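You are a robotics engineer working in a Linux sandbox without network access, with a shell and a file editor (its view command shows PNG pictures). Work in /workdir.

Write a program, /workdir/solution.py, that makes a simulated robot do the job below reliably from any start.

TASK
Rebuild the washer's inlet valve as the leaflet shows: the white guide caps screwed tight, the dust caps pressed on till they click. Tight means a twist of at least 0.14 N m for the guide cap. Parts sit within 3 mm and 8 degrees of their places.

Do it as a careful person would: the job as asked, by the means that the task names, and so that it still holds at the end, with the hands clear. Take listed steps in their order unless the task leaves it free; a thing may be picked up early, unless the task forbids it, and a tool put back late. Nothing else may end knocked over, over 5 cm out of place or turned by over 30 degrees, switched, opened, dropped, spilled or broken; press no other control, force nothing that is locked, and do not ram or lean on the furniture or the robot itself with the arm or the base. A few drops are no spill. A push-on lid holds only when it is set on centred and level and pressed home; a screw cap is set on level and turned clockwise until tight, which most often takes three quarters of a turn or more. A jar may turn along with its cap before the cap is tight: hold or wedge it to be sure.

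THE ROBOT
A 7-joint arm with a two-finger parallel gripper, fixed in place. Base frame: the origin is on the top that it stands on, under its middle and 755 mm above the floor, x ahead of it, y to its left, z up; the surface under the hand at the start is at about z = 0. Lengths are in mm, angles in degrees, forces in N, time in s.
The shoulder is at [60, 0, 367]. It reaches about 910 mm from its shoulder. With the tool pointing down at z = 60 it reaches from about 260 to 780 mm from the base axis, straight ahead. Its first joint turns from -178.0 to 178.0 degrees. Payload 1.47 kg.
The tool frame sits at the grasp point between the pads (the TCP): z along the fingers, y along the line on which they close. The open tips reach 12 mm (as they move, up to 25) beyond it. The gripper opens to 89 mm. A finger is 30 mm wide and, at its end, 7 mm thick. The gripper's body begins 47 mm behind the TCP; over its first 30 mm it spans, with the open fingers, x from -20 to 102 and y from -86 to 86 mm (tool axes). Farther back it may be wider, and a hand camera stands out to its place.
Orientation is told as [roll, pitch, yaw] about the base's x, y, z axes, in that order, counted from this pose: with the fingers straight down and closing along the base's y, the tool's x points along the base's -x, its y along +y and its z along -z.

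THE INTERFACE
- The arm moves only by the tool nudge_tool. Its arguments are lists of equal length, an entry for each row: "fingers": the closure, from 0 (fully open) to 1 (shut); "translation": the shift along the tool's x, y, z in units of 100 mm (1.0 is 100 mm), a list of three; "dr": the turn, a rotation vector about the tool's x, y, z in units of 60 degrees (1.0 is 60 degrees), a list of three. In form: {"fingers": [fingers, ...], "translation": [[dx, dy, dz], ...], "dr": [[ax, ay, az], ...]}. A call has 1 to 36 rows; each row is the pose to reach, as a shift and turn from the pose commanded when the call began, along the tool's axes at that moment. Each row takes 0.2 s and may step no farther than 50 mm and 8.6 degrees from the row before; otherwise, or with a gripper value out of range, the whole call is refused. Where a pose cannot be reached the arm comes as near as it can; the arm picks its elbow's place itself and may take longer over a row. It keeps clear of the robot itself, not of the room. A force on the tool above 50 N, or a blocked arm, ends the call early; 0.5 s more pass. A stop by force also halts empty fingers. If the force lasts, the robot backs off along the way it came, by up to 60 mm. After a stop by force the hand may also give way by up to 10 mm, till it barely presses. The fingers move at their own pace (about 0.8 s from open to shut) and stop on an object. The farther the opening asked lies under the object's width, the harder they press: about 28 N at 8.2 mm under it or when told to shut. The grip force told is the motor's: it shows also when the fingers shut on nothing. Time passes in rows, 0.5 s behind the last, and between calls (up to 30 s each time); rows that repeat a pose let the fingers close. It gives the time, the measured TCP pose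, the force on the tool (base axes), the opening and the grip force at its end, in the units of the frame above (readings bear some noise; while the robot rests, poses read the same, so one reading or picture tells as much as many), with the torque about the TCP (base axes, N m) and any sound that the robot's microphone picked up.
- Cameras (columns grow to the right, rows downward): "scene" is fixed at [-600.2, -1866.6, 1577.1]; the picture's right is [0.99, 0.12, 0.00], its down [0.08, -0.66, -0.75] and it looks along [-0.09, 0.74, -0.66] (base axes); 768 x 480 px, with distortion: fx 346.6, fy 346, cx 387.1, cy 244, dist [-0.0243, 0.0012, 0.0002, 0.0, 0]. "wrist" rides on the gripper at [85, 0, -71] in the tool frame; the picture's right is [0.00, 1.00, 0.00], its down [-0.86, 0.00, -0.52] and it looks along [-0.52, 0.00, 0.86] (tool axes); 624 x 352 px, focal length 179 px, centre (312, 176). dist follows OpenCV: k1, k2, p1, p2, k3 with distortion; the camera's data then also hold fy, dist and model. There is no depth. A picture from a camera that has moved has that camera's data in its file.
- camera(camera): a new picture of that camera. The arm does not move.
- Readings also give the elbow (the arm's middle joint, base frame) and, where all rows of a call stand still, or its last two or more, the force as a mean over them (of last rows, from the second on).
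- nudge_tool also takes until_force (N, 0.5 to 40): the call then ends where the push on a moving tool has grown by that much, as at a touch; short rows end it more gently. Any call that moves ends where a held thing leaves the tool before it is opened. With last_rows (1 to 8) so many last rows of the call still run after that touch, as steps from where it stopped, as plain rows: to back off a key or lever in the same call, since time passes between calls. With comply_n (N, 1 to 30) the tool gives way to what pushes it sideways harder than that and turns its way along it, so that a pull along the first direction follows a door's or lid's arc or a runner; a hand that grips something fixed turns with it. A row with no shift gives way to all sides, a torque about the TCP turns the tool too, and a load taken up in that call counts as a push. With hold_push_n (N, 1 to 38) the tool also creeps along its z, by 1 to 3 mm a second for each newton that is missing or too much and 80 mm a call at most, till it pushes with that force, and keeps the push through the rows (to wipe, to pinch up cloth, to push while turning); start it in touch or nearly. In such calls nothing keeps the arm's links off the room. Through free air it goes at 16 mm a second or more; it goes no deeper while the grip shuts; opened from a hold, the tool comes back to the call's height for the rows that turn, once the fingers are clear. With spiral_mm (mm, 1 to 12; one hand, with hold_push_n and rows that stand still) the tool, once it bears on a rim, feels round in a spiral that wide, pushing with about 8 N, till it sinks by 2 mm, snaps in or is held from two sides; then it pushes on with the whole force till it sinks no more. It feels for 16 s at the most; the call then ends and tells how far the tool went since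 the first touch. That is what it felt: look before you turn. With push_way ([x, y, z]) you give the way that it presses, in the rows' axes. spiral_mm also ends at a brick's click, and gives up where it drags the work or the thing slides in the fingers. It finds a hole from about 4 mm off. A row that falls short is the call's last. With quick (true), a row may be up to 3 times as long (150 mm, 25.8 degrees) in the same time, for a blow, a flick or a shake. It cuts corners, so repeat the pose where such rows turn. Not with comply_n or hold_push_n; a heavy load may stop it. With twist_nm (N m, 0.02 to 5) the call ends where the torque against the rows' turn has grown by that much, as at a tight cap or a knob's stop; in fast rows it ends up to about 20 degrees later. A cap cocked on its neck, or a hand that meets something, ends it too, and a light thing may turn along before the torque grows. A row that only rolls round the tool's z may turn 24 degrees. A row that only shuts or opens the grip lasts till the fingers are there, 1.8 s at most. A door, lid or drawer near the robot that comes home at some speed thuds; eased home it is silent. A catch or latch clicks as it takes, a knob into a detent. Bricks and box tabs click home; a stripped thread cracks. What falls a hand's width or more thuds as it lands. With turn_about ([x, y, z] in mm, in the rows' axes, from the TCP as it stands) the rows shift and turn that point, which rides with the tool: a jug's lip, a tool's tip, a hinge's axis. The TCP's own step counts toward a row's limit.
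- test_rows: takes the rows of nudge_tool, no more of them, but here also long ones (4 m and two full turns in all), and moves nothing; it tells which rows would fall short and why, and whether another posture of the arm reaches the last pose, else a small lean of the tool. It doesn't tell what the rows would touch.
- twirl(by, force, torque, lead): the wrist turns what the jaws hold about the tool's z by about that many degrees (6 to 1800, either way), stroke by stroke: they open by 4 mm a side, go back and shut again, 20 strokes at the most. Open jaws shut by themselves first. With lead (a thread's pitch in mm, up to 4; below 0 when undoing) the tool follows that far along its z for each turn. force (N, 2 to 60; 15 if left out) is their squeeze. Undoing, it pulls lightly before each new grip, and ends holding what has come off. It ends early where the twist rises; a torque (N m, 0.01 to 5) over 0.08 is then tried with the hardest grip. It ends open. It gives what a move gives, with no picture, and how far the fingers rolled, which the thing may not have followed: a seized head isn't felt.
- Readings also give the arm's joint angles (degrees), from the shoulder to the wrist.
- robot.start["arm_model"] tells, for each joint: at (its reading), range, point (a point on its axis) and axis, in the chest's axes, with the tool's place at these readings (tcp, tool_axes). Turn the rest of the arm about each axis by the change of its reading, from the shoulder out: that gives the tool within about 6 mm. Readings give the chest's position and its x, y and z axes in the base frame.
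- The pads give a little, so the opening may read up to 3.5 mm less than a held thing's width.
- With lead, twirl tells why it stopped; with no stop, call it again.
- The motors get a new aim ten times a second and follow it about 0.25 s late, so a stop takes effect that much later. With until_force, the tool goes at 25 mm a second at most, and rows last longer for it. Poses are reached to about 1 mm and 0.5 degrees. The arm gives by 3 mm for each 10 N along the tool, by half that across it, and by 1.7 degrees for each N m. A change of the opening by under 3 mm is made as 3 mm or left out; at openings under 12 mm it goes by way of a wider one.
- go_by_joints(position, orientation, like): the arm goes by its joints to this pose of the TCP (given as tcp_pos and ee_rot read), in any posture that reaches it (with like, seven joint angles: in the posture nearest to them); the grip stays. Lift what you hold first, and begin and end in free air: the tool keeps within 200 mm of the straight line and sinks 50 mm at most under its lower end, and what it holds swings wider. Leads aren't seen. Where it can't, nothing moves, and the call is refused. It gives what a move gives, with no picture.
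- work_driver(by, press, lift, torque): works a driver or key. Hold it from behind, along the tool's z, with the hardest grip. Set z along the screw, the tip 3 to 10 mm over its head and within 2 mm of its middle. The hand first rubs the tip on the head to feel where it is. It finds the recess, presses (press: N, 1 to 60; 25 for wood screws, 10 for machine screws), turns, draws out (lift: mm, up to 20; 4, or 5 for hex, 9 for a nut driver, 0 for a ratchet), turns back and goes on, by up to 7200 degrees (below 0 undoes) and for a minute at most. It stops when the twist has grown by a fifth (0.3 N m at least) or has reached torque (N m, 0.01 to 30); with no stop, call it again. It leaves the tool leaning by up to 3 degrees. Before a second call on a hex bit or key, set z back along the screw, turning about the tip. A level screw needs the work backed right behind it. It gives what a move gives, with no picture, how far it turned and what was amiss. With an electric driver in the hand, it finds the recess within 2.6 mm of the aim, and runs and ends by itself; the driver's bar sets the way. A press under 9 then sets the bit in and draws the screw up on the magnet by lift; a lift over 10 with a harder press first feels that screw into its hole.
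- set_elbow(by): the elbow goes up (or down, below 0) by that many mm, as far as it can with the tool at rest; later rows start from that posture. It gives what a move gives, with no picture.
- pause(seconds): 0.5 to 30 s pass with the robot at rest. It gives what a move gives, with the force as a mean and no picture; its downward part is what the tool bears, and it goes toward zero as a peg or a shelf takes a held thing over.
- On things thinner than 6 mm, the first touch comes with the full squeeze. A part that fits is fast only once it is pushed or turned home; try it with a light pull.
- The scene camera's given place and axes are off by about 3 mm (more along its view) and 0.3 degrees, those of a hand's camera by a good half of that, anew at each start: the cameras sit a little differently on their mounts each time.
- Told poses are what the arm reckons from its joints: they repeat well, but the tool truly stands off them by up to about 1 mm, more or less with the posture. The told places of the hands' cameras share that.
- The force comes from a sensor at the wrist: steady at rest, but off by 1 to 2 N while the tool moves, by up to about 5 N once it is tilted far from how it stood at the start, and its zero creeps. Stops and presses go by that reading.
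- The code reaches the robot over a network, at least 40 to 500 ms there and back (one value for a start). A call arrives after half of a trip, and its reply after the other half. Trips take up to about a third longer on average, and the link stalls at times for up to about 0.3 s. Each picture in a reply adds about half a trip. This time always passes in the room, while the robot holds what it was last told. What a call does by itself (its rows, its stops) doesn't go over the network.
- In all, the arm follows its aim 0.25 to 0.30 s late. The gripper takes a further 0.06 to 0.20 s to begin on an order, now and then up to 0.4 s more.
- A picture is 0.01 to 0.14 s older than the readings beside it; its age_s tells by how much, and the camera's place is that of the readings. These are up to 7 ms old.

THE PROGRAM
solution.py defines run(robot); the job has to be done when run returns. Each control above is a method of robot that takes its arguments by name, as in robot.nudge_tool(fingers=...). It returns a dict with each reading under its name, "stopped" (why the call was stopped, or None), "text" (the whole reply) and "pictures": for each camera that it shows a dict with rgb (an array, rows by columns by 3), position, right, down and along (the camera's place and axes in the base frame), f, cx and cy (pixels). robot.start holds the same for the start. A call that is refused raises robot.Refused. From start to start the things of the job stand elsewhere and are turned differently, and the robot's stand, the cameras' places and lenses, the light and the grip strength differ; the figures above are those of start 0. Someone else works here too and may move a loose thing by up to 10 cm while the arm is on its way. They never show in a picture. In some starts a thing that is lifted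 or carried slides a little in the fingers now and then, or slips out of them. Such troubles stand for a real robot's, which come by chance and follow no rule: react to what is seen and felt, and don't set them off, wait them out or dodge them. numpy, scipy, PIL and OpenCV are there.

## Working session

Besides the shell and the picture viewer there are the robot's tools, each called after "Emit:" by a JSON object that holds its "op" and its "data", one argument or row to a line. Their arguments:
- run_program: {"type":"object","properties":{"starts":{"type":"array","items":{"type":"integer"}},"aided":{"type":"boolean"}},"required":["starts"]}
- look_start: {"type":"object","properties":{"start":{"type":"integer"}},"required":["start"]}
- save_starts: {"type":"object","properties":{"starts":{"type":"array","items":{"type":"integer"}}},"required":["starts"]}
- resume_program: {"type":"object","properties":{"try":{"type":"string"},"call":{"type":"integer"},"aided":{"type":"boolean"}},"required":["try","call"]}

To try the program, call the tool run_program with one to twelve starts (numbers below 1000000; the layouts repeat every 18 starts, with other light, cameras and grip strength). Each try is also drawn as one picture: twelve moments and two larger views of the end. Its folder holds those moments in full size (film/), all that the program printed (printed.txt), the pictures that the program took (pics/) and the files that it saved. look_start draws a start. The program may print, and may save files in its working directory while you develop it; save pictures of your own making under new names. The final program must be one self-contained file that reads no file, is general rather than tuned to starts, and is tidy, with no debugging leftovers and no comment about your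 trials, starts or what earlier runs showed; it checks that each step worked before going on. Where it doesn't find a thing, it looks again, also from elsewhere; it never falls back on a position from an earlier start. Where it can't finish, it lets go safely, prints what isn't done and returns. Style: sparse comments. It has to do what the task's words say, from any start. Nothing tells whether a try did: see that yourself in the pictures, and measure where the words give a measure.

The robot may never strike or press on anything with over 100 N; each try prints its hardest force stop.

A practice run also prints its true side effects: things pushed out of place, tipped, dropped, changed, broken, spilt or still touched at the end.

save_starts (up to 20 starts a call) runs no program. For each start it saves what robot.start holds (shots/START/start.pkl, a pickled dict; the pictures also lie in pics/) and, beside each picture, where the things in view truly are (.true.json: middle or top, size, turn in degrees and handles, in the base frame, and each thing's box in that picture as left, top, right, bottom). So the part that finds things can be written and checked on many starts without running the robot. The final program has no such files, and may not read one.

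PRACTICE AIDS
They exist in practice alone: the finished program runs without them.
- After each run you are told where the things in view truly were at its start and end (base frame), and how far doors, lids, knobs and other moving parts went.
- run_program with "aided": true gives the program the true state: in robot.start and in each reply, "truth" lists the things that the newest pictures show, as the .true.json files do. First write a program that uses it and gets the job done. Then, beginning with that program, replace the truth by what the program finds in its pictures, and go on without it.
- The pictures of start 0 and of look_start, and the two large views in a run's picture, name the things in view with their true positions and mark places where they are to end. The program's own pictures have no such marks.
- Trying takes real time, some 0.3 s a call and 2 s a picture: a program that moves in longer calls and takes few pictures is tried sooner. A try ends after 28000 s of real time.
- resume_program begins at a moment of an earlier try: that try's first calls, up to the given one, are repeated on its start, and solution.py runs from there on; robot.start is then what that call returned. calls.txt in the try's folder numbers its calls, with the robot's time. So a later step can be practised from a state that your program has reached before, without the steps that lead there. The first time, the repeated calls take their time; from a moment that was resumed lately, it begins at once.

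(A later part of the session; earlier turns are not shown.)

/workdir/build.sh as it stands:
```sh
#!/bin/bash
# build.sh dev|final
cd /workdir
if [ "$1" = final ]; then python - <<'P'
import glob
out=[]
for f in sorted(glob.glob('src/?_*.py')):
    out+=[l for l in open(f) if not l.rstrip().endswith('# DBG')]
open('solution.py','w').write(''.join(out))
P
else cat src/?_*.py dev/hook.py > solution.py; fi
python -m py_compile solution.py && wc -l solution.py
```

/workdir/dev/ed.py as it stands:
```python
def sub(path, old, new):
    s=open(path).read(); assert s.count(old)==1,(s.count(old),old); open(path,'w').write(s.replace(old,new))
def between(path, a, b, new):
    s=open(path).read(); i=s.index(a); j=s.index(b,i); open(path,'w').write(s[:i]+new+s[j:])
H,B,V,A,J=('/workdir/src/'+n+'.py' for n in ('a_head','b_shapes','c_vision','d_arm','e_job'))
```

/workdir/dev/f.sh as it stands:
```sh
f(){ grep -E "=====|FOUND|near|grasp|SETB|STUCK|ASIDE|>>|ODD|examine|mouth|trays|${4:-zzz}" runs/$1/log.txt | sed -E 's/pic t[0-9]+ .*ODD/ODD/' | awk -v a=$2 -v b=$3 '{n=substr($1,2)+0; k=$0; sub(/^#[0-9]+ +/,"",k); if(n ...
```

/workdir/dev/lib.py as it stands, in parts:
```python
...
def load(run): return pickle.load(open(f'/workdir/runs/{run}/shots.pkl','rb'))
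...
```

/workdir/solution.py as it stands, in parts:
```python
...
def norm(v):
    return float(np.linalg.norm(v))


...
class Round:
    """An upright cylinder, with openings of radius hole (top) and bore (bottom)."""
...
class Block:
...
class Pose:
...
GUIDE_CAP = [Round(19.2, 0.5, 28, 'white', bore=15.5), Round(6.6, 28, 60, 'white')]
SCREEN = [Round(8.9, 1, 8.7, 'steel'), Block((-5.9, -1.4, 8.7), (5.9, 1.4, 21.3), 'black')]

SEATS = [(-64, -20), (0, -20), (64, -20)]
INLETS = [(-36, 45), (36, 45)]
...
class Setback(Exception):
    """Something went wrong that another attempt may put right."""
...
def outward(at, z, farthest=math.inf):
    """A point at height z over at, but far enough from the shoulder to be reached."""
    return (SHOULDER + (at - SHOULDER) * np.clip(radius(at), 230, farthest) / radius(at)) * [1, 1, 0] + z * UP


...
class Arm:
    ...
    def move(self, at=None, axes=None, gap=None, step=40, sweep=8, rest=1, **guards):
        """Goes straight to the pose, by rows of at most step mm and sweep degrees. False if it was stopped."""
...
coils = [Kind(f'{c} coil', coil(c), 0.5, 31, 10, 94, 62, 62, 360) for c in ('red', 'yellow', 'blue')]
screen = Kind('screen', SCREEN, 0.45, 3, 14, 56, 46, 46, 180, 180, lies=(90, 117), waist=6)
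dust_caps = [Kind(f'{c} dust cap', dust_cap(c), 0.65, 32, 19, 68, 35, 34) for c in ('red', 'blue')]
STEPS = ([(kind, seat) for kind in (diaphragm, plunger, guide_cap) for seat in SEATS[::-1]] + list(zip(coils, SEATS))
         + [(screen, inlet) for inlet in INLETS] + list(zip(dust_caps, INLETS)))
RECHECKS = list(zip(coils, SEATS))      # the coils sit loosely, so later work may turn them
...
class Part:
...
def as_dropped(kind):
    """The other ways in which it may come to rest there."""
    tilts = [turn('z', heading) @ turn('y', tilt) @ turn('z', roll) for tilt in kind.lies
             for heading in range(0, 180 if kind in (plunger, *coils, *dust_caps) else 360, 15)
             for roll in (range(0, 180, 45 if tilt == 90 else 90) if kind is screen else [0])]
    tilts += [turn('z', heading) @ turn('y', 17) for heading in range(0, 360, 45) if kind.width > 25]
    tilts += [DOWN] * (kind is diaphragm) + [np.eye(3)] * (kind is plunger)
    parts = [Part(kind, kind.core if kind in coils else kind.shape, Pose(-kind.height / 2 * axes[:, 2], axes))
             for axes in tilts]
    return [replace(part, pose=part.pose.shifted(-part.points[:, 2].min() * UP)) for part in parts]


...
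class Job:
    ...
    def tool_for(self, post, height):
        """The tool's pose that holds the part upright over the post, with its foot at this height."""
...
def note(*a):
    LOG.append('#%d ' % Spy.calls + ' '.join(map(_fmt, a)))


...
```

View /workdir/v/a.png

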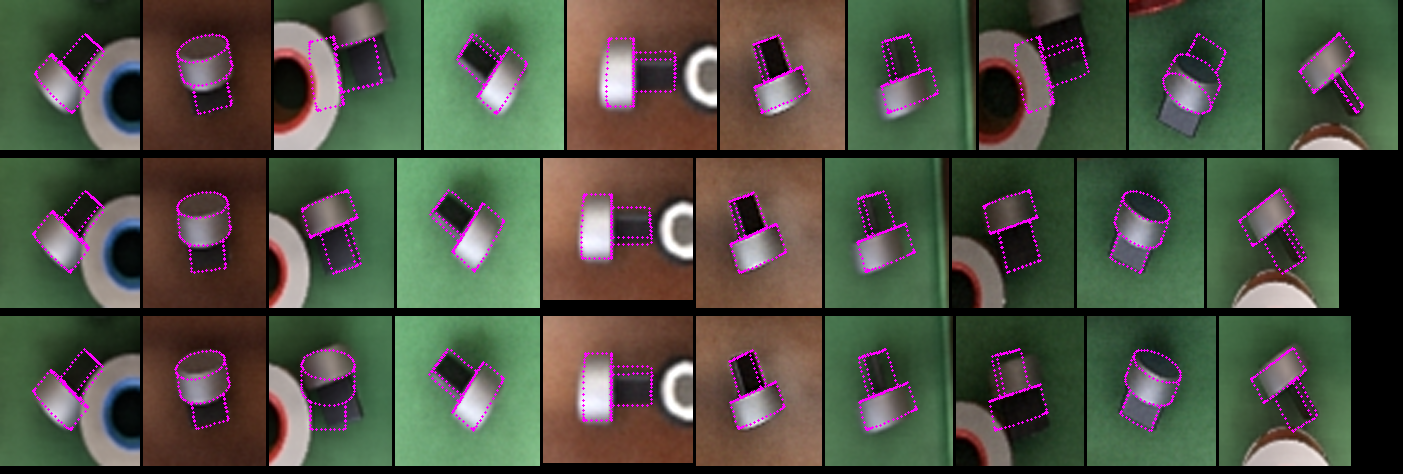

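```bash
cd /workdir && cat > /tmp/p.py <<'E'
exec(open('/workdir/dev/ed.py').read())
sub(B,"""21.3), 'black')]
""","""21.3), 'black')]
FALLEN_SCREEN = [Round(8.9, 0, 9, 'steel'), Block((-5.9, -1.4, 9), (5.9, 1.4, 21.7), 'thing')]
""")
sub(J,"lies=(90, 117)","lies=(90, 118)")
sub(J,"""    parts = [Part(kind, kind.core if kind in coils else kind.shape, Pose(-kind.height / 2 * axes[:, 2], axes))
             for axes in tilts]
""","""    shape = FALLEN_SCREEN if kind is screen else kind.core
    parts = [Part(kind, shape, Pose(-kind.height / 2 * axes[:, 2], axes)) for axes in tilts]
""")
E
python /tmp/p.py; cat > dev/inject.py <<'E'


_carry = Job.carry


def _dropping_carry(self, post):
    arm = self.arm
    if not hasattr(self, 'rng'):
        self.rng = np.random.default_rng(int(abs(self.valve.at[0] * 977)))
        self.victims = set(self.rng.choice(16, DROPS, replace=False).tolist())
    step = len(STEPS + RECHECKS) - len(self.todo)
    if step in self.victims:
        self.victims.discard(step)
        kind = self.held.kind
        clear = max(65, *(piece.top for piece in self.valve_shape)) + 14
        goal = self.tool_for(post, clear)
        arm.move(outward(arm.aim.at, goal.at[2]), step=25, rest=0)
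        way = goal.at - arm.aim.at
        tilt = Rotation.from_rotvec(np.r_[self.rng.normal(0, 7, 2), 0], degrees=True).as_matrix()
        arm.move(outward(arm.aim.at + way * self.rng.uniform(0.02, 0.6), goal.at[2]), tilt @ arm.aim.axes, step=30, rest=0)
        note('INJECT', kind.name, arm.aim.at)
        arm.move(arm.aim.at + way / norm(way) * 80, gap=arm.gap + 14, step=20, rest=2)
        arm.move(axes=tilt.T @ arm.aim.axes)
        raise Setback('it was dropped for the test')
    _carry(self, post)


Job.carry = _dropping_carry
DROPS = 4
E
./build.sh dev; cat dev/inject.py >> solution.py; python -m py_compile solution.py
```

```text
1422 solution.py
```

Emit:
{"op": "run_program", "data": {
  "starts": [49,50,51,52,53,54,55,56],
  "aided": true
}}

```text
start 49: the program ran to its end; ended at 12402 s after 3649 calls; force stops 1, the hardest at 50 N; side effects: none; picture: runs/019_start49/film.png
truly, at the start (base frame, mm): inlet valve body middle [243.0, -298.0, 28.0], turned -88.0 degrees; steel plunger middle [240.0, 60.0, 20.0], turned -90.0 degrees; red solenoid coil middle [297.0, -595.0, 19.0], turned -90.0 degrees; steel plunger middle [240.0, -5.0, 20.0], turned -90.0 degrees; yellow solenoid coil middle [297.0, -660.0, 19.0], turned -90.0 degrees; valve diaphragm middle [180.0, -70.0, 13.0], turned -90.0 degrees; blue solenoid coil middle [297.0, -530.0, 19.0], turned -90.0 degrees; inlet screen middle [235.0, -560.0, 16.0], turned -90.0 degrees; inlet screen middle [235.0, -630.0, 16.0], turned -90.0 degrees; guide cap middle [300.0, 65.0, 35.0], turned -90.0 degrees; guide cap middle [300.0, -5.0, 35.0], turned -90.0 degrees; guide cap middle [300.0, -75.0, 35.0], turned -90.0 degrees; red dust cap middle [178.0, -630.0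, 25.0], turned -90.0 degrees; blue dust cap middle [178.0, -560.0, 25.0], turned -90.0 degrees; green parts tray middle [240.0, -595.0, 6.0], turned -90.0 degrees
truly, at the end (base frame, mm): inlet valve body middle [243.0, -298.0, 28.0], turned -88.0 degrees; red solenoid coil middle [223.0, -235.0, 76.0], turned 94.0 degrees; yellow solenoid coil middle [225.0, -299.0, 76.0], turned -87.0 degrees; blue solenoid coil middle [227.0, -364.0, 76.0], turned -88.0 degrees; inlet screen middle [287.0, -261.0, 57.0], turned -88.0 degrees; inlet screen middle [247.0, -391.0, 20.0], turned -93.0 degrees; guide cap middle [221.0, -235.0, 64.0], turned -40.0 degrees; guide cap middle [225.0, -363.0, 64.0], turned -57.0 degrees; guide cap middle [223.0, -299.0, 64.0], turned -89.0 degrees; red dust cap middle [213.0, -665.0, 25.0], turned -107.0 degrees; blue dust cap middle [178.0, -560.0, 25.0], turned -90.0 degrees; inlet valve leaflet middle [490.0, -300.0, 133.0], turned -90.0 degrees; green parts tray middle [240.0, -5.0, 8.0], turned -90.0 degrees; green parts tray middle [240.0, -595.0, 6.0], turned -90.0 degrees
Trying the diaphragm again: it was dropped for the test.
Trying the diaphragm again: it would not go in.
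Trying the diaphragm again: the hand met something.
Trying the guide cap again: it was dropped for the test.
Trying the guide cap again: it had to be set down for a better hold.
Trying the red coil again: it was dropped for the test.
Trying the red coil again: it had to be set down for a better hold.
Trying the screen again: it was dropped for the test.
Trying the screen again: it is out of reach.
Trying the screen again: it is out of reach.
Trying the screen again: it is not where it was seen.
Trying the screen again: it is out of reach.
Trying the screen again: it is out of reach.
Trying the screen again: it is not where it was seen.
Trying the screen again: it is out of reach.
Trying the screen again: it is not where it was seen.
Trying the screen again: it is out of reach.
Trying the screen again: it is out of reach.
Trying the screen again: it is not where it was seen.
Trying the screen again: it is not where it was seen.
Trying the screen again: it is out of reach.
Trying the screen again: it is out of reach.
Trying the screen again: it is out of reach.
Trying the screen again: it is not where it was seen.
Stopped: the screen could not be fitted. Not done: screen, red dust cap, blue dust cap, red coil, yellow coil, blue coil
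t 12401.9 calls 3649 ['#45 SETBACK it was dropped for the test', '#75 SLID 0.51 [15.09 -2.00 -164.26] [-5.00 0.00 9.00]', '#75 SLID 0.54 [-2.16 0.29 -164.89] [-5.00 0.00 6.50]', '#197 SETBACK it would not go in', '#280 SETBACK the hand met something', '#282 ASIDE [343.94 154.68 0.00] [0.00 -16.00 180.00] 0.40 -1.13']

start 50: the program ran to its end; ended at 878 s after 433 calls; force stops 0; side effects: none; picture: runs/019_start50/film.png
truly, at the start (base frame, mm): inlet valve body middle [293.0, -286.0, 28.0], turned -91.0 degrees; valve diaphragm middle [230.0, 60.0, 13.0], turned -90.0 degrees; steel plunger middle [290.0, 60.0, 20.0], turned -90.0 degrees; red solenoid coil middle [347.0, -595.0, 19.0], turned -90.0 degrees; valve diaphragm middle [230.0, -5.0, 13.0], turned -90.0 degrees; steel plunger middle [290.0, -5.0, 20.0], turned -90.0 degrees; yellow solenoid coil middle [347.0, -660.0, 19.0], turned -90.0 degrees; valve diaphragm middle [230.0, -70.0, 13.0], turned -90.0 degrees; steel plunger middle [290.0, -70.0, 20.0], turned -90.0 degrees; blue solenoid coil middle [347.0, -530.0, 19.0], turned -90.0 degrees; inlet screen middle [285.0, -560.0, 16.0], turned -90.0 degrees; inlet screen middle [285.0, -630.0, 16.0], turned -90.0 degrees; guide cap middle [350.0, 65.0, 35.0], turned -90.0 degrees; guide cap middle [350.0, -5.0, 35.0], turned -90.0 degrees; guide cap middle [350.0, -75.0, 35.0], turned -90.0 degrees; red dust cap middle [228.0, -630.0, 25.0], turned -90.0 degrees
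truly, at the end (base frame, mm): inlet valve body middle [293.0, -286.0, 28.0], turned -91.0 degrees; valve diaphragm middle [273.0, -350.0, 48.0], turned -91.0 degrees; steel plunger middle [274.0, -286.0, 62.0], turned -121.0 degrees; red solenoid coil middle [347.0, -595.0, 19.0], turned -90.0 degrees; valve diaphragm middle [274.0, -286.0, 48.0], turned -91.0 degrees; steel plunger middle [272.0, -350.0, 62.0], turned -91.0 degrees; yellow solenoid coil middle [347.0, -660.0, 19.0], turned -90.0 degrees; valve diaphragm middle [274.0, -221.0, 48.0], turned -84.0 degrees; steel plunger middle [274.0, -221.0, 62.0], turned -84.0 degrees; blue solenoid coil middle [347.0, -530.0, 19.0], turned -90.0 degrees; inlet screen middle [285.0, -560.0, 16.0], turned -90.0 degrees; inlet screen middle [285.0, -630.0, 16.0], turned -90.0 degrees; guide cap middle [351.0, 64.0, 35.0], turned -90.0 degrees; guide cap middle [351.0, -7.0, 35.0], turned -90.0 degrees; guide cap middle [351.0, -77.0, 35.0], turned -90.0 degrees; red dust cap middle [228.0, -630.0, 25.0], turned -90.0 degrees
Trying the plunger again: it was dropped for the test.
Trying the plunger again: it is not where it was seen.
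Trying the plunger again: it is not where it was seen.
Stopped: no plunger is in sight. Not done: plunger, guide cap, red coil, yellow coil, blue coil, screen, red dust cap, blue dust cap
t 878.1 calls 433 ['#125 SETBACK it was dropped for the test', '#173 SETBACK it is not where it was seen', '#192 SETBACK it is not where it was seen', '#429 STUCK no plunger is in sight']

start 51: the program ran to its end; ended at 1519 s after 988 calls; force stops 0; side effects: none; picture: runs/019_start51/film.png
truly, at the start (base frame, mm): inlet valve body middle [288.0, -285.0, 28.0], turned -95.0 degrees; valve diaphragm middle [230.0, 60.0, 13.0], turned -90.0 degrees; steel plunger middle [290.0, 60.0, 20.0], turned -90.0 degrees; red solenoid coil middle [347.0, -595.0, 19.0], turned -90.0 degrees; valve diaphragm middle [230.0, -5.0, 13.0], turned -90.0 degrees; steel plunger middle [290.0, -5.0, 20.0], turned -90.0 degrees; yellow solenoid coil middle [347.0, -660.0, 19.0], turned -90.0 degrees; valve diaphragm middle [230.0, -70.0, 13.0], turned -90.0 degrees; steel plunger middle [290.0, -70.0, 20.0], turned -90.0 degrees; blue solenoid coil middle [347.0, -530.0, 19.0], turned -90.0 degrees; inlet screen middle [285.0, -560.0, 16.0], turned -90.0 degrees; inlet screen middle [285.0, -630.0, 16.0], turned -90.0 degrees; guide cap middle [350.0, 65.0, 35.0], turned -90.0 degrees; guide cap middle [350.0, -5.0, 35.0], turned -90.0 degrees; guide cap middle [350.0, -75.0, 35.0], turned -90.0 degrees; red dust cap middle [228.0, -630.0, 25.0], turned -90.0 degrees
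truly, at the end (base frame, mm): inlet valve body middle [287.0, -284.0, 28.0], turned -95.0 degrees; red solenoid coil middle [276.0, -218.0, 76.0], turned 88.0 degrees; yellow solenoid coil middle [269.0, -282.0, 76.0], turned -94.0 degrees; blue solenoid coil middle [264.0, -346.0, 76.0], turned -96.0 degrees; guide cap middle [261.0, -345.0, 64.0], turned -95.0 degrees; guide cap middle [273.0, -218.0, 64.0], turned 178.0 degrees; guide cap middle [267.0, -282.0, 64.0], turned -96.0 degrees; red dust cap middle [335.0, -252.0, 54.0], turned -95.0 degrees; blue dust cap middle [329.0, -324.0, 54.0], turned 54.0 degrees; inlet valve leaflet middle [540.0, -300.0, 133.0], turned -90.0 degrees; green parts tray middle [290.0, -5.0, 8.0], turned -90.0 degrees; green parts tray middle [290.0, -595.0, 6.0], turned -90.0 degrees
Trying the guide cap again: it was dropped for the test.
Trying the guide cap again: it had to be set down for a better hold.
Trying the guide cap again: it had to be set down for a better hold.
Trying the red coil again: it was dropped for the test.
Trying the red coil again: it had to be set down for a better hold.
Trying the yellow coil again: it was dropped for the test.
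Trying the blue dust cap again: it was dropped for the test.
Trying the blue dust cap again: it had to be set down for a better hold.
The valve is rebuilt.
t 1519.3 calls 988 ['#294 SETBACK it was dropped for the test', '#406 ASIDE [346.24 155.12 0.00] [-0.00 75.00 135.00] 0.34 6.78', '#417 SETBACK it had to be set down for a better hold', '#446 ASIDE [446.24 235.12 0.00] [0.00 75.00 180.00] 15.10 8.24', '#456 SETBACK it had to be set down for a better hold', '#572 SETBACK it was dropped for the test']

start 52: the program ran to its end; ended at 1522 s after 1000 calls; force stops 0; side effects: none; picture: runs/019_start52/film.png
truly, at the start (base frame, mm): inlet valve body middle [270.0, -300.0, 28.0], turned -90.0 degrees; steel plunger middle [290.0, 60.0, 20.0], turned -90.0 degrees; red solenoid coil middle [347.0, -595.0, 19.0], turned -90.0 degrees; steel plunger middle [290.0, -5.0, 20.0], turned -90.0 degrees; yellow solenoid coil middle [347.0, -660.0, 19.0], turned -90.0 degrees; steel plunger middle [290.0, -70.0, 20.0], turned -90.0 degrees; blue solenoid coil middle [347.0, -530.0, 19.0], turned -90.0 degrees; inlet screen middle [285.0, -560.0, 16.0], turned -90.0 degrees; inlet screen middle [285.0, -630.0, 16.0], turned -90.0 degrees; guide cap middle [350.0, 65.0, 35.0], turned -90.0 degrees; guide cap middle [350.0, -5.0, 35.0], turned -90.0 degrees; guide cap middle [350.0, -75.0, 35.0], turned -90.0 degrees; red dust cap middle [228.0, -630.0, 25.0], turned -90.0 degrees; blue dust cap middle [228.0, -560.0, 25.0], turned -90.0 degrees; inlet valve leaflet middle [540.0, -300.0, 133.0], turned -90.0 degrees; green parts tray middle [290.0, -5.0, 8.0], turned -90.0 degrees
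truly, at the end (base frame, mm): inlet valve body middle [270.0, -301.0, 28.0], turned -90.0 degrees; red solenoid coil middle [252.0, -238.0, 76.0], turned -90.0 degrees; yellow solenoid coil middle [252.0, -301.0, 76.0], turned -88.0 degrees; blue solenoid coil middle [252.0, -366.0, 76.0], turned -88.0 degrees; guide cap middle [250.0, -365.0, 64.0], turned -90.0 degrees; guide cap middle [250.0, -301.0, 64.0], turned -90.0 degrees; guide cap middle [250.0, -237.0, 64.0], turned -106.0 degrees; red dust cap middle [315.0, -265.0, 54.0], turned -92.0 degrees; blue dust cap middle [315.0, -337.0, 54.0], turned -90.0 degrees; inlet valve leaflet middle [540.0, -300.0, 133.0], turned -90.0 degrees; green parts tray middle [290.0, -5.0, 8.0], turned -90.0 degrees; green parts tray middle [290.0, -595.0, 6.0], turned -90.0 degrees
Trying the diaphragm again: it was dropped for the test.
Trying the yellow coil again: it was dropped for the test.
Trying the yellow coil again: it had to be set down for a better hold.
Trying the yellow coil again: it is not where it was seen.
Trying the yellow coil again: it is not where it was seen.
Trying the blue coil again: it was dropped for the test.
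Trying the red dust cap again: it was dropped for the test.
Trying the red dust cap again: it had to be set down for a better hold.
The valve is rebuilt.
t 1521.6 calls 1000 ['#98 SETBACK it was dropped for the test', '#554 SETBACK it was dropped for the test', '#589 ASIDE [346.31 196.84 0.00] [0.00 -35.00 180.00] 39.90 10.01', '#599 SETBACK it had to be set down for a better hold', '#619 SETBACK it is not where it was seen', '#640 SETBACK it is not where it was seen']

start 53: the program ran to its end; ended at 2172 s after 1168 calls; force stops 0; side effects: juice jug was pushed out of place; picture: runs/019_start53/film.png
truly, at the start (base frame, mm): inlet valve body middle [270.0, -300.0, 28.0], turned -90.0 degrees; valve diaphragm middle [230.0, 60.0, 13.0], turned -90.0 degrees; steel plunger middle [290.0, 60.0, 20.0], turned -90.0 degrees; red solenoid coil middle [347.0, -595.0, 19.0], turned -90.0 degrees; valve diaphragm middle [230.0, -5.0, 13.0], turned -90.0 degrees; steel plunger middle [290.0, -5.0, 20.0], turned -90.0 degrees; yellow solenoid coil middle [347.0, -660.0, 19.0], turned -90.0 degrees; valve diaphragm middle [230.0, -70.0, 13.0], turned -90.0 degrees; steel plunger middle [290.0, -70.0, 20.0], turned -90.0 degrees; blue solenoid coil middle [347.0, -530.0, 19.0], turned -90.0 degrees; inlet screen middle [285.0, -560.0, 16.0], turned -90.0 degrees; inlet screen middle [285.0, -630.0, 16.0], turned -90.0 degrees; guide cap middle [350.0, 65.0, 35.0], turned -90.0 degrees; guide cap middle [350.0, -5.0, 35.0], turned -90.0 degrees; guide cap middle [350.0, -75.0, 35.0], turned -90.0 degrees; red dust cap middle [228.0, -630.0, 25.0], turned -90.0 degrees
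truly, at the end (base frame, mm): inlet valve body middle [270.0, -300.0, 28.0], turned -90.0 degrees; red solenoid coil middle [252.0, -237.0, 76.0], turned -92.0 degrees; yellow solenoid coil middle [252.0, -301.0, 76.0], turned -90.0 degrees; blue solenoid coil middle [252.0, -365.0, 76.0], turned -91.0 degrees; guide cap middle [250.0, -364.0, 64.0], turned -91.0 degrees; guide cap middle [250.0, -300.0, 64.0], turned -120.0 degrees; guide cap middle [250.0, -236.0, 64.0], turned -105.0 degrees; red dust cap middle [315.0, -264.0, 54.0], turned -118.0 degrees; blue dust cap middle [315.0, -336.0, 54.0], turned 16.0 degrees; green parts tray middle [291.0, -6.0, 8.0], turned -90.0 degrees; inlet valve leaflet middle [515.0, -538.0, 133.0], turned -81.0 degrees; green parts tray middle [289.0, -595.0, 6.0], turned -90.0 degrees
Trying the plunger again: it was dropped for the test.
Trying the plunger again: it had to be set down for a better hold.
Trying the plunger again: the hand met something.
Trying the plunger again: it had to be set down for a better hold.
Trying the plunger again: it is not where it was seen.
Trying the plunger again: it is not where it was seen.
Trying the red coil again: it was dropped for the test.
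Trying the red dust cap again: it was dropped for the test.
Trying the red dust cap again: it had to be set down for a better hold.
Trying the blue dust cap again: it was dropped for the test.
Trying the blue dust cap again: it had to be set down for a better hold.
Trying the blue dust cap again: the hand met something.
Trying the blue dust cap again: it had to be set down for a better hold.
Trying the blue dust cap again: it had to be set down for a better hold.
The valve is rebuilt.
t 2171.5 calls 1168 ['#150 SETBACK it was dropped for the test', '#177 ASIDE [395.95 156.91 0.00] [-0.00 75.00 135.00] 0.22 1.57', '#190 SETBACK it had to be set down for a better hold', '#193 SETBACK the hand met something', '#221 ASIDE [445.95 236.91 0.00] [0.00 75.00 180.00] 0.10 0.92', '#231 SETBACK it had to be set down for a better hold']

start 54: the program ran to its end; ended at 2301 s after 1206 calls; force stops 0; side effects: none; picture: runs/019_start54/film.png
truly, at the start (base frame, mm): inlet valve body middle [237.0, -236.0, 28.0], turned -96.0 degrees; valve diaphragm middle [180.0, 110.0, 13.0], turned -90.0 degrees; steel plunger middle [240.0, 110.0, 20.0], turned -90.0 degrees; red solenoid coil middle [297.0, -545.0, 19.0], turned -90.0 degrees; valve diaphragm middle [180.0, 45.0, 13.0], turned -90.0 degrees; steel plunger middle [240.0, 45.0, 20.0], turned -90.0 degrees; yellow solenoid coil middle [297.0, -610.0, 19.0], turned -90.0 degrees; valve diaphragm middle [180.0, -20.0, 13.0], turned -90.0 degrees; steel plunger middle [240.0, -20.0, 20.0], turned -90.0 degrees; blue solenoid coil middle [297.0, -480.0, 19.0], turned -90.0 degrees; inlet screen middle [235.0, -510.0, 16.0], turned -90.0 degrees; inlet screen middle [235.0, -580.0, 16.0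], turned -90.0 degrees; guide cap middle [300.0, 115.0, 35.0], turned -90.0 degrees; guide cap middle [300.0, 45.0, 35.0], turned -90.0 degrees; guide cap middle [300.0, -25.0, 35.0], turned -90.0 degrees; red dust cap middle [178.0, -580.0, 25.0], turned -90.0 degrees
truly, at the end (base frame, mm): inlet valve body middle [237.0, -234.0, 28.0], turned -96.0 degrees; red solenoid coil middle [226.0, -169.0, 76.0], turned -98.0 degrees; yellow solenoid coil middle [219.0, -232.0, 76.0], turned -96.0 degrees; blue solenoid coil middle [212.0, -296.0, 76.0], turned -96.0 degrees; guide cap middle [217.0, -232.0, 64.0], turned -97.0 degrees; guide cap middle [210.0, -295.0, 64.0], turned -96.0 degrees; guide cap middle [224.0, -168.0, 64.0], turned -89.0 degrees; red dust cap middle [286.0, -203.0, 54.0], turned 28.0 degrees; blue dust cap middle [278.0, -275.0, 54.0], turned -96.0 degrees; inlet valve leaflet middle [490.0, -250.0, 133.0], turned -90.0 degrees; green parts tray middle [240.0, 45.0, 8.0], turned -90.0 degrees; green parts tray middle [240.0, -545.0, 6.0], turned -90.0 degrees
Trying the diaphragm again: it was dropped for the test.
Trying the diaphragm again: a guide cap was in its way.
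Trying the diaphragm again: it had to be set down for a better hold.
Trying the guide cap again: it was dropped for the test.
Trying the guide cap again: it had to be set down for a better hold.
Trying the screen again: it was dropped for the test.
Trying the screen again: it had to be set down for a better hold.
Trying the red dust cap again: it was dropped for the test.
Trying the red dust cap again: it had to be set down for a better hold.
Trying the red dust cap again: it had to be set down for a better hold.
The valve is rebuilt.
t 2300.8 calls 1206 ['#106 SETBACK it was dropped for the test', '#140 ASIDE [296.17 244.88 0.00] [0.00 -1.00 180.00] 0.14 -0.45', '#150 SETBACK a guide cap was in its way', '#200 ASIDE [396.17 284.88 0.00] [0.00 60.00 -90.00] 44.20 6.11', '#211 SETBACK it had to be set down for a better hold', '#469 SETBACK it was dropped for the test']

start 55: the program ran to its end; ended at 584 s after 292 calls; force stops 0; side effects: none; picture: runs/019_start55/film.png
truly, at the start (base frame, mm): inlet valve body middle [239.0, -225.0, 28.0], turned -97.0 degrees; valve diaphragm middle [180.0, 110.0, 13.0], turned -90.0 degrees; steel plunger middle [240.0, 110.0, 20.0], turned -90.0 degrees; red solenoid coil middle [297.0, -545.0, 19.0], turned -90.0 degrees; valve diaphragm middle [180.0, 45.0, 13.0], turned -90.0 degrees; steel plunger middle [240.0, 45.0, 20.0], turned -90.0 degrees; yellow solenoid coil middle [297.0, -610.0, 19.0], turned -90.0 degrees; valve diaphragm middle [180.0, -20.0, 13.0], turned -90.0 degrees; steel plunger middle [240.0, -20.0, 20.0], turned -90.0 degrees; blue solenoid coil middle [297.0, -480.0, 19.0], turned -90.0 degrees; inlet screen middle [235.0, -510.0, 16.0], turned -90.0 degrees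; inlet screen middle [235.0, -580.0, 16.0], turned -90.0 degrees; guide cap middle [300.0, 115.0, 35.0], turned -90.0 degrees; guide cap middle [300.0, 45.0, 35.0], turned -90.0 degrees; guide cap middle [300.0, -25.0, 35.0], turned -90.0 degrees; red dust cap middle [178.0, -580.0, 25.0], turned -90.0 degrees
truly, at the end (base frame, mm): inlet valve body middle [239.0, -225.0, 28.0], turned -97.0 degrees; valve diaphragm middle [211.0, -287.0, 48.0], turned -97.0 degrees; steel plunger middle [240.0, 110.0, 20.0], turned -90.0 degrees; red solenoid coil middle [297.0, -545.0, 19.0], turned -90.0 degrees; valve diaphragm middle [219.0, -223.0, 48.0], turned -67.0 degrees; steel plunger middle [240.0, 45.0, 20.0], turned -90.0 degrees; yellow solenoid coil middle [297.0, -610.0, 19.0], turned -90.0 degrees; valve diaphragm middle [239.0, -157.0, 54.0], turned -91.0 degrees; steel plunger middle [240.0, -20.0, 20.0], turned -90.0 degrees; blue solenoid coil middle [297.0, -480.0, 19.0], turned -90.0 degrees; inlet screen middle [235.0, -510.0, 16.0], turned -90.0 degrees; inlet screen middle [235.0, -580.0, 16.0], turned -90.0 degrees; guide cap middle [300.0, 115.0, 35.0], turned -90.0 degrees; guide cap middle [300.0, 45.0, 35.0], turned -90.0 degrees; guide cap middle [300.0, -25.0, 35.0], turned -90.0 degrees; red dust cap middle [178.0, -580.0, 25.0], turned -90.0 degrees
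Trying the diaphragm again: it was dropped for the test.
Stopped: no diaphragm is in sight. Not done: diaphragm, plunger, guide cap, red coil, yellow coil, blue coil, screen, red dust cap, blue dust cap
t 584.4 calls 292 ['#76 SETBACK it was dropped for the test', '#288 STUCK no diaphragm is in sight']

start 56: the program ran to its end; ended at 2060 s after 1162 calls; force stops 0; side effects: none; picture: runs/019_start56/film.png
truly, at the start (base frame, mm): inlet valve body middle [226.0, -192.0, 28.0], turned -92.0 degrees; valve diaphragm middle [180.0, 160.0, 13.0], turned -90.0 degrees; steel plunger middle [240.0, 160.0, 20.0], turned -90.0 degrees; red solenoid coil middle [297.0, -495.0, 19.0], turned -90.0 degrees; valve diaphragm middle [180.0, 95.0, 13.0], turned -90.0 degrees; steel plunger middle [240.0, 95.0, 20.0], turned -90.0 degrees; yellow solenoid coil middle [297.0, -560.0, 19.0], turned -90.0 degrees; valve diaphragm middle [180.0, 30.0, 13.0], turned -90.0 degrees; steel plunger middle [240.0, 30.0, 20.0], turned -90.0 degrees; blue solenoid coil middle [297.0, -430.0, 19.0], turned -90.0 degrees; inlet screen middle [235.0, -460.0, 16.0], turned -90.0 degrees; inlet screen middle [235.0, -530.0, 16.0], turned -90.0 degrees; guide cap middle [300.0, 165.0, 35.0], turned -90.0 degrees; guide cap middle [300.0, 95.0, 35.0], turned -90.0 degrees; guide cap middle [300.0, 25.0, 35.0], turned -90.0 degrees; red dust cap middle [178.0, -530.0, 25.0], turned -90.0 degrees
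truly, at the end (base frame, mm): inlet valve body middle [223.0, -190.0, 28.0], turned -94.0 degrees; red solenoid coil middle [209.0, -125.0, 76.0], turned -92.0 degrees; yellow solenoid coil middle [205.0, -189.0, 76.0], turned -93.0 degrees; blue solenoid coil middle [201.0, -253.0, 76.0], turned -94.0 degrees; guide cap middle [207.0, -125.0, 64.0], turned 86.0 degrees; guide cap middle [198.0, -253.0, 64.0], turned -78.0 degrees; guide cap middle [203.0, -189.0, 64.0], turned -109.0 degrees; red dust cap middle [270.0, -157.0, 54.0], turned -95.0 degrees; blue dust cap middle [265.0, -229.0, 54.0], turned -57.0 degrees; inlet valve leaflet middle [490.0, -200.0, 133.0], turned -90.0 degrees; green parts tray middle [240.0, -495.0, 6.0], turned -90.0 degrees; green parts tray middle [240.0, 95.0, 8.0], turned -90.0 degrees
Trying the diaphragm again: it was dropped for the test.
Trying the diaphragm again: it is not where it was seen.
Trying the guide cap again: it was dropped for the test.
Trying the guide cap again: it had to be set down for a better hold.
Trying the guide cap again: it is not where it was seen.
Trying the guide cap again: it is not where it was seen.
Trying the guide cap again: it had to be set down for a better hold.
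Trying the red coil again: it was dropped for the test.
Trying the red coil again: it had to be set down for a better hold.
Trying the red coil again: it is not where it was seen.
Trying the red coil again: it is not where it was seen.
Trying the blue dust cap again: it was dropped for the test.
The valve is rebuilt.
t 2060.3 calls 1162 ['#131 SETBACK it was dropped for the test', '#155 SETBACK it is not where it was seen', '#316 SETBACK it was dropped for the test', '#545 ASIDE [296.49 334.72 0.00] [0.00 75.00 180.00] 65.12 17.19', '#555 SETBACK it had to be set down for a better hold', '#578 SETBACK it is not where it was seen']
```

```bash
cd /workdir; . dev/f.sh; f 019_start49 40 300 "SLID|in hand|down" | awk '!/down/ || (c++%12==0)' | head -50; grep -h "ODD" runs/019_start51/log.txt | tail -1 | sed 's/.*ODD//'
```

```text
#45 SETBACK it was dropped for the test
#60 examine diaphragm [237.44 -32.32 12.85] 0.87 0 -> [[237.44 -31.32 12.85] 1.17 0]
#61 grasp -3.71 [0 -9.63 105] 28 [-6.41 0 34.29] None
#66 near diaphragm 0.72 [238.32 -31.43 5] -90
#70 >> stopped in row 3: the held thing left the tool [241.30 -43.40 37.60] [241.20 -43.30 37.70]
#75 in hand 0
#75 SLID 0.51 [15.09 -2 -164.26] [-5 0 9]
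#75 SLID 0.54 [-2.16 0.29 -164.89] [-5 0 6.50]
#77 down 40.77 [0 0] [0.10 0 0]
#83    ODD [[valve diaphragm [228 -363 52] -15 38]]
#93 examine diaphragm [180.44 -69.82 12.85] 0.77 0 -> [[180.44 -70.82 12.85] 1.20 0]
#94 grasp -4.88 [0 -15.53 150] 28 [2.54 -0 34.08] None
#98 near diaphragm 0.69 [179.32 -70.53 5] -90
#107 in hand 0.36
#132 down 52.97 [0.53 -1.47] [1.40 -0.50 -5]
#156 down 50.46 [-2.56 -0.30] [1.60 -0.60 -5]
#180 down 51.37 [-0.29 1.01] [1.30 -0.70 -3.70]
#197 SETBACK it would not go in
#201    ODD [[valve diaphragm [221 -363 51] -46 77] [valve diaphragm [218 -363 82] -55 14]]
#201 in hand 0.06
#209 down 51.57 [0.06 -0.62] [0.10 0 0.40]
#233 down 50.76 [0.44 -0.15] [0 -0.20 0.20]
#257 down 48.36 [0.84 0.64] [0 -0.20 0.20]
#280 >> stopped in row 1: the force on the tool passed its limit at 50 N (the readings are from after the stop) [231.90 -364.60 79.10] [231.70 -363.30 79]
#280 SETBACK the hand met something
#282 ASIDE [343.94 154.68 0] [0 -16 180] 0.40 -1.13
#297 ===== diaphragm [0 -20]
 [[red solenoid coil [276.00 -218.00 76.00] 88.00 180]]
```

```bash
cd /workdir && . dev/f.sh; python - <<'E'
import pickle
S=pickle.load(open('runs/019_start53/shots.pkl','rb'))
last={}
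for n,r in S:
    for t in r['truth'] or []:
        if 'leaflet' in t['name'] or 'jug' in t['name']:
            k=t['name']; c=(t['centre'],t['yaw'])
            if last.get(k)!=c: print(n,k,c); last[k]=c
E
grep -E "ASIDE|SETB|>>" runs/019_start53/log.txt | cut -c1-200
```

```text
12 inlet valve leaflet ([540.0, -300.0, 133.0], -90.0)
24 sparkling water jug ([630.0, 70.0, 65.0], 0.0)
28 juice jug ([630.0, -670.0, 65.0], 0.0)
198 inlet valve leaflet ([507.0, -508.0, 133.0], -80.0)
628 juice jug ([634.0, -760.0, 65.0], 14.0)
1000 inlet valve leaflet ([515.0, -538.0, 133.0], -81.0)
#67 >> stopped in row 3: the held thing left the tool; the commanded pose is now the measured one [234.00 -5.10 39.30] [234.00 -4.90 39.60]
#150 SETBACK it was dropped for the test
#177 ASIDE [395.95 156.91 0.00] [-0.00 75.00 135.00] 0.22 1.57
#180 >> out of reach, approached as far as the arm can: row 21 (row 21: joint 6, 7 at its end (1 is at the shoulder); short by 12.0 mm and 6.0 degrees) [270.50 -92.20 160.00] [374.20 162.10 159.70]
#182 >> out of reach, approached as far as the arm can: row 1 (row 1: joint 6, 7 at its end (1 is at the shoulder); short by 13.0 mm and 6.0 degrees) [374.20 162.10 159.90] [374.20 162.10 159.90]
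#183 >> out of reach, approached as far as the arm can: row 1 (row 1: joint 6, 7 at its end (1 is at the shoulder); short by 1.0 mm and 6.0 degrees) [374.20 162.10 159.90] [373.50 161.30 160.90]
#184 >> out of reach, approached as far as the arm can: row 1 (row 1: joint 6, 7 at its end (1 is at the shoulder); short by 10.0 mm and 1.0 degrees) [373.50 161.30 160.90] [365.00 167.50 160.60]
#185 >> out of reach, approached as far as the arm can: row 1 (row 1: joint 6, 7 at its end (1 is at the shoulder); short by 11.0 mm and 7.0 degrees) [365.00 167.50 160.60] [364.50 166.60 159.60]
#186 >> out of reach, approached as far as the arm can: row 11 (row 11: joint 6, 7 at its end (1 is at the shoulder); short by 3.0 mm and 1.0 degrees) [364.50 166.60 159.60] [354.40 172.50 158.20]
#187 >> heard: thud [354.40 172.50 158.20] [354.40 172.50 158.00]
#190 >> out of reach, approached as far as the arm can: row 4 (row 4: joint 6, 7 at its end (1 is at the shoulder); short by 1.0 mm and 7.0 degrees) [462.40 92.60 199.50] [461.40 92.00 198.80]
#190 SETBACK it had to be set down for a better hold
#193 >> stopped in row 15: the arm was blocked (hand on something outside); the commanded pose is now the measured one [461.30 92.10 198.60] [430.30 -276.40 105.40]
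#193 SETBACK the hand met something
#221 ASIDE [445.95 236.91 0.00] [0.00 75.00 180.00] 0.10 0.92
#231 SETBACK it had to be set down for a better hold
#279 SETBACK it is not where it was seen
#298 SETBACK it is not where it was seen
#644 >> heard: thud [336.10 -564.30 143.30] [315.60 -486.50 142.70]
#645 SETBACK it was dropped for the test
#823 >> heard: thud [264.50 -472.50 151.20] [283.80 -395.00 151.10]
#824 SETBACK it was dropped for the test
#867 ASIDE [445.95 156.91 0.00] [-0.00 75.00 135.00] 0.27 0.07
#877 SETBACK it had to be set down for a better hold
#924 >> heard: snap [315.00 -266.40 97.50] [314.60 -265.60 96.90]
#946 >> heard: thud [272.50 -444.70 151.70] [300.90 -370.50 151.10]
#947 SETBACK it was dropped for the test
#977 ASIDE [345.95 156.91 0.00] [-0.00 75.00 135.00] 29.90 7.84
#979 >> out of reach, approached as far as the arm can: row 7 (row 7: the arm would meet the robot's body; short by 18.0 mm and 0.0 degrees) [170.60 -303.90 160.50] [234.70 -164.50 160.00]
#980 >> out of reach, approached as far as the arm can: row 2 (row 2: the arm would meet the robot's body; short by 22.0 mm and 0.0 degrees) [234.70 -164.50 160.00] [241.80 -143.90 160.10]
#981 >> out of reach, approached as far as the arm can: row 1 (row 1: the arm would meet the robot's body; short by 28.0 mm and 5.0 degrees) [241.80 -143.90 160.10] [241.70 -144.10 160.00]
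#983 >> out of reach, approached as far as the arm can: row 1 (row 1: the arm would meet the robot's body; short by 36.0 mm and 4.0 degrees) [241.70 -144.10 160.00] [241.70 -144.10 160.00]
#984 >> out of reach, approached as far as the arm can: row 1 (row 1: joint 4 at its end (1 is at the shoulder); short by 0.0 mm and 8.0 degrees) [241.70 -144.10 160.00] [241.70 -144.10 160.00]
#985 >> out of reach, approached as far as the arm can: row 1 (row 1: joint 4 at its end (1 is at the shoulder); short by 19.0 mm and 0.0 degrees) [241.70 -144.10 160.00] [241.70 -144.10 160.00]
#986 >> out of reach, approached as far as the arm can: row 1 (row 1: joint 4 at its end (1 is at the shoulder); short by 38.0 mm and 7.0 degrees) [241.70 -144.10 160.00] [241.70 -144.10 160.00]
#987 >> out of reach, approached as far as the arm can: row 3 (row 3: the arm would meet the robot's body; short by 3.0 mm and 0.0 degrees) [241.70 -144.10 160.00] [241.70 -144.10 160.00]
#988 >> heard: thud [241.70 -144.10 160.00] [241.70 -144.10 160.00]
#991 SETBACK it had to be set down for a better hold
#994 >> stopped in row 5: the arm was blocked (hand on something outside); the commanded pose is now the measured one [355.30 -176.20 228.50] [369.20 -249.60 185.50]
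#994 SETBACK the hand met something
#1045 ASIDE [445.95 36.91 0.00] [0.00 0.00 180.00] 90.10 15.80
#1055 SETBACK it had to be set down for a better hold
#1084 ASIDE [445.95 236.91 0.00] [0.00 75.00 180.00] 0.09 0.02
#1094 SETBACK it had to be set down for a better hold
#1138 >> heard: snap [315.00 -337.40 97.70] [315.00 -337.00 96.90]
```

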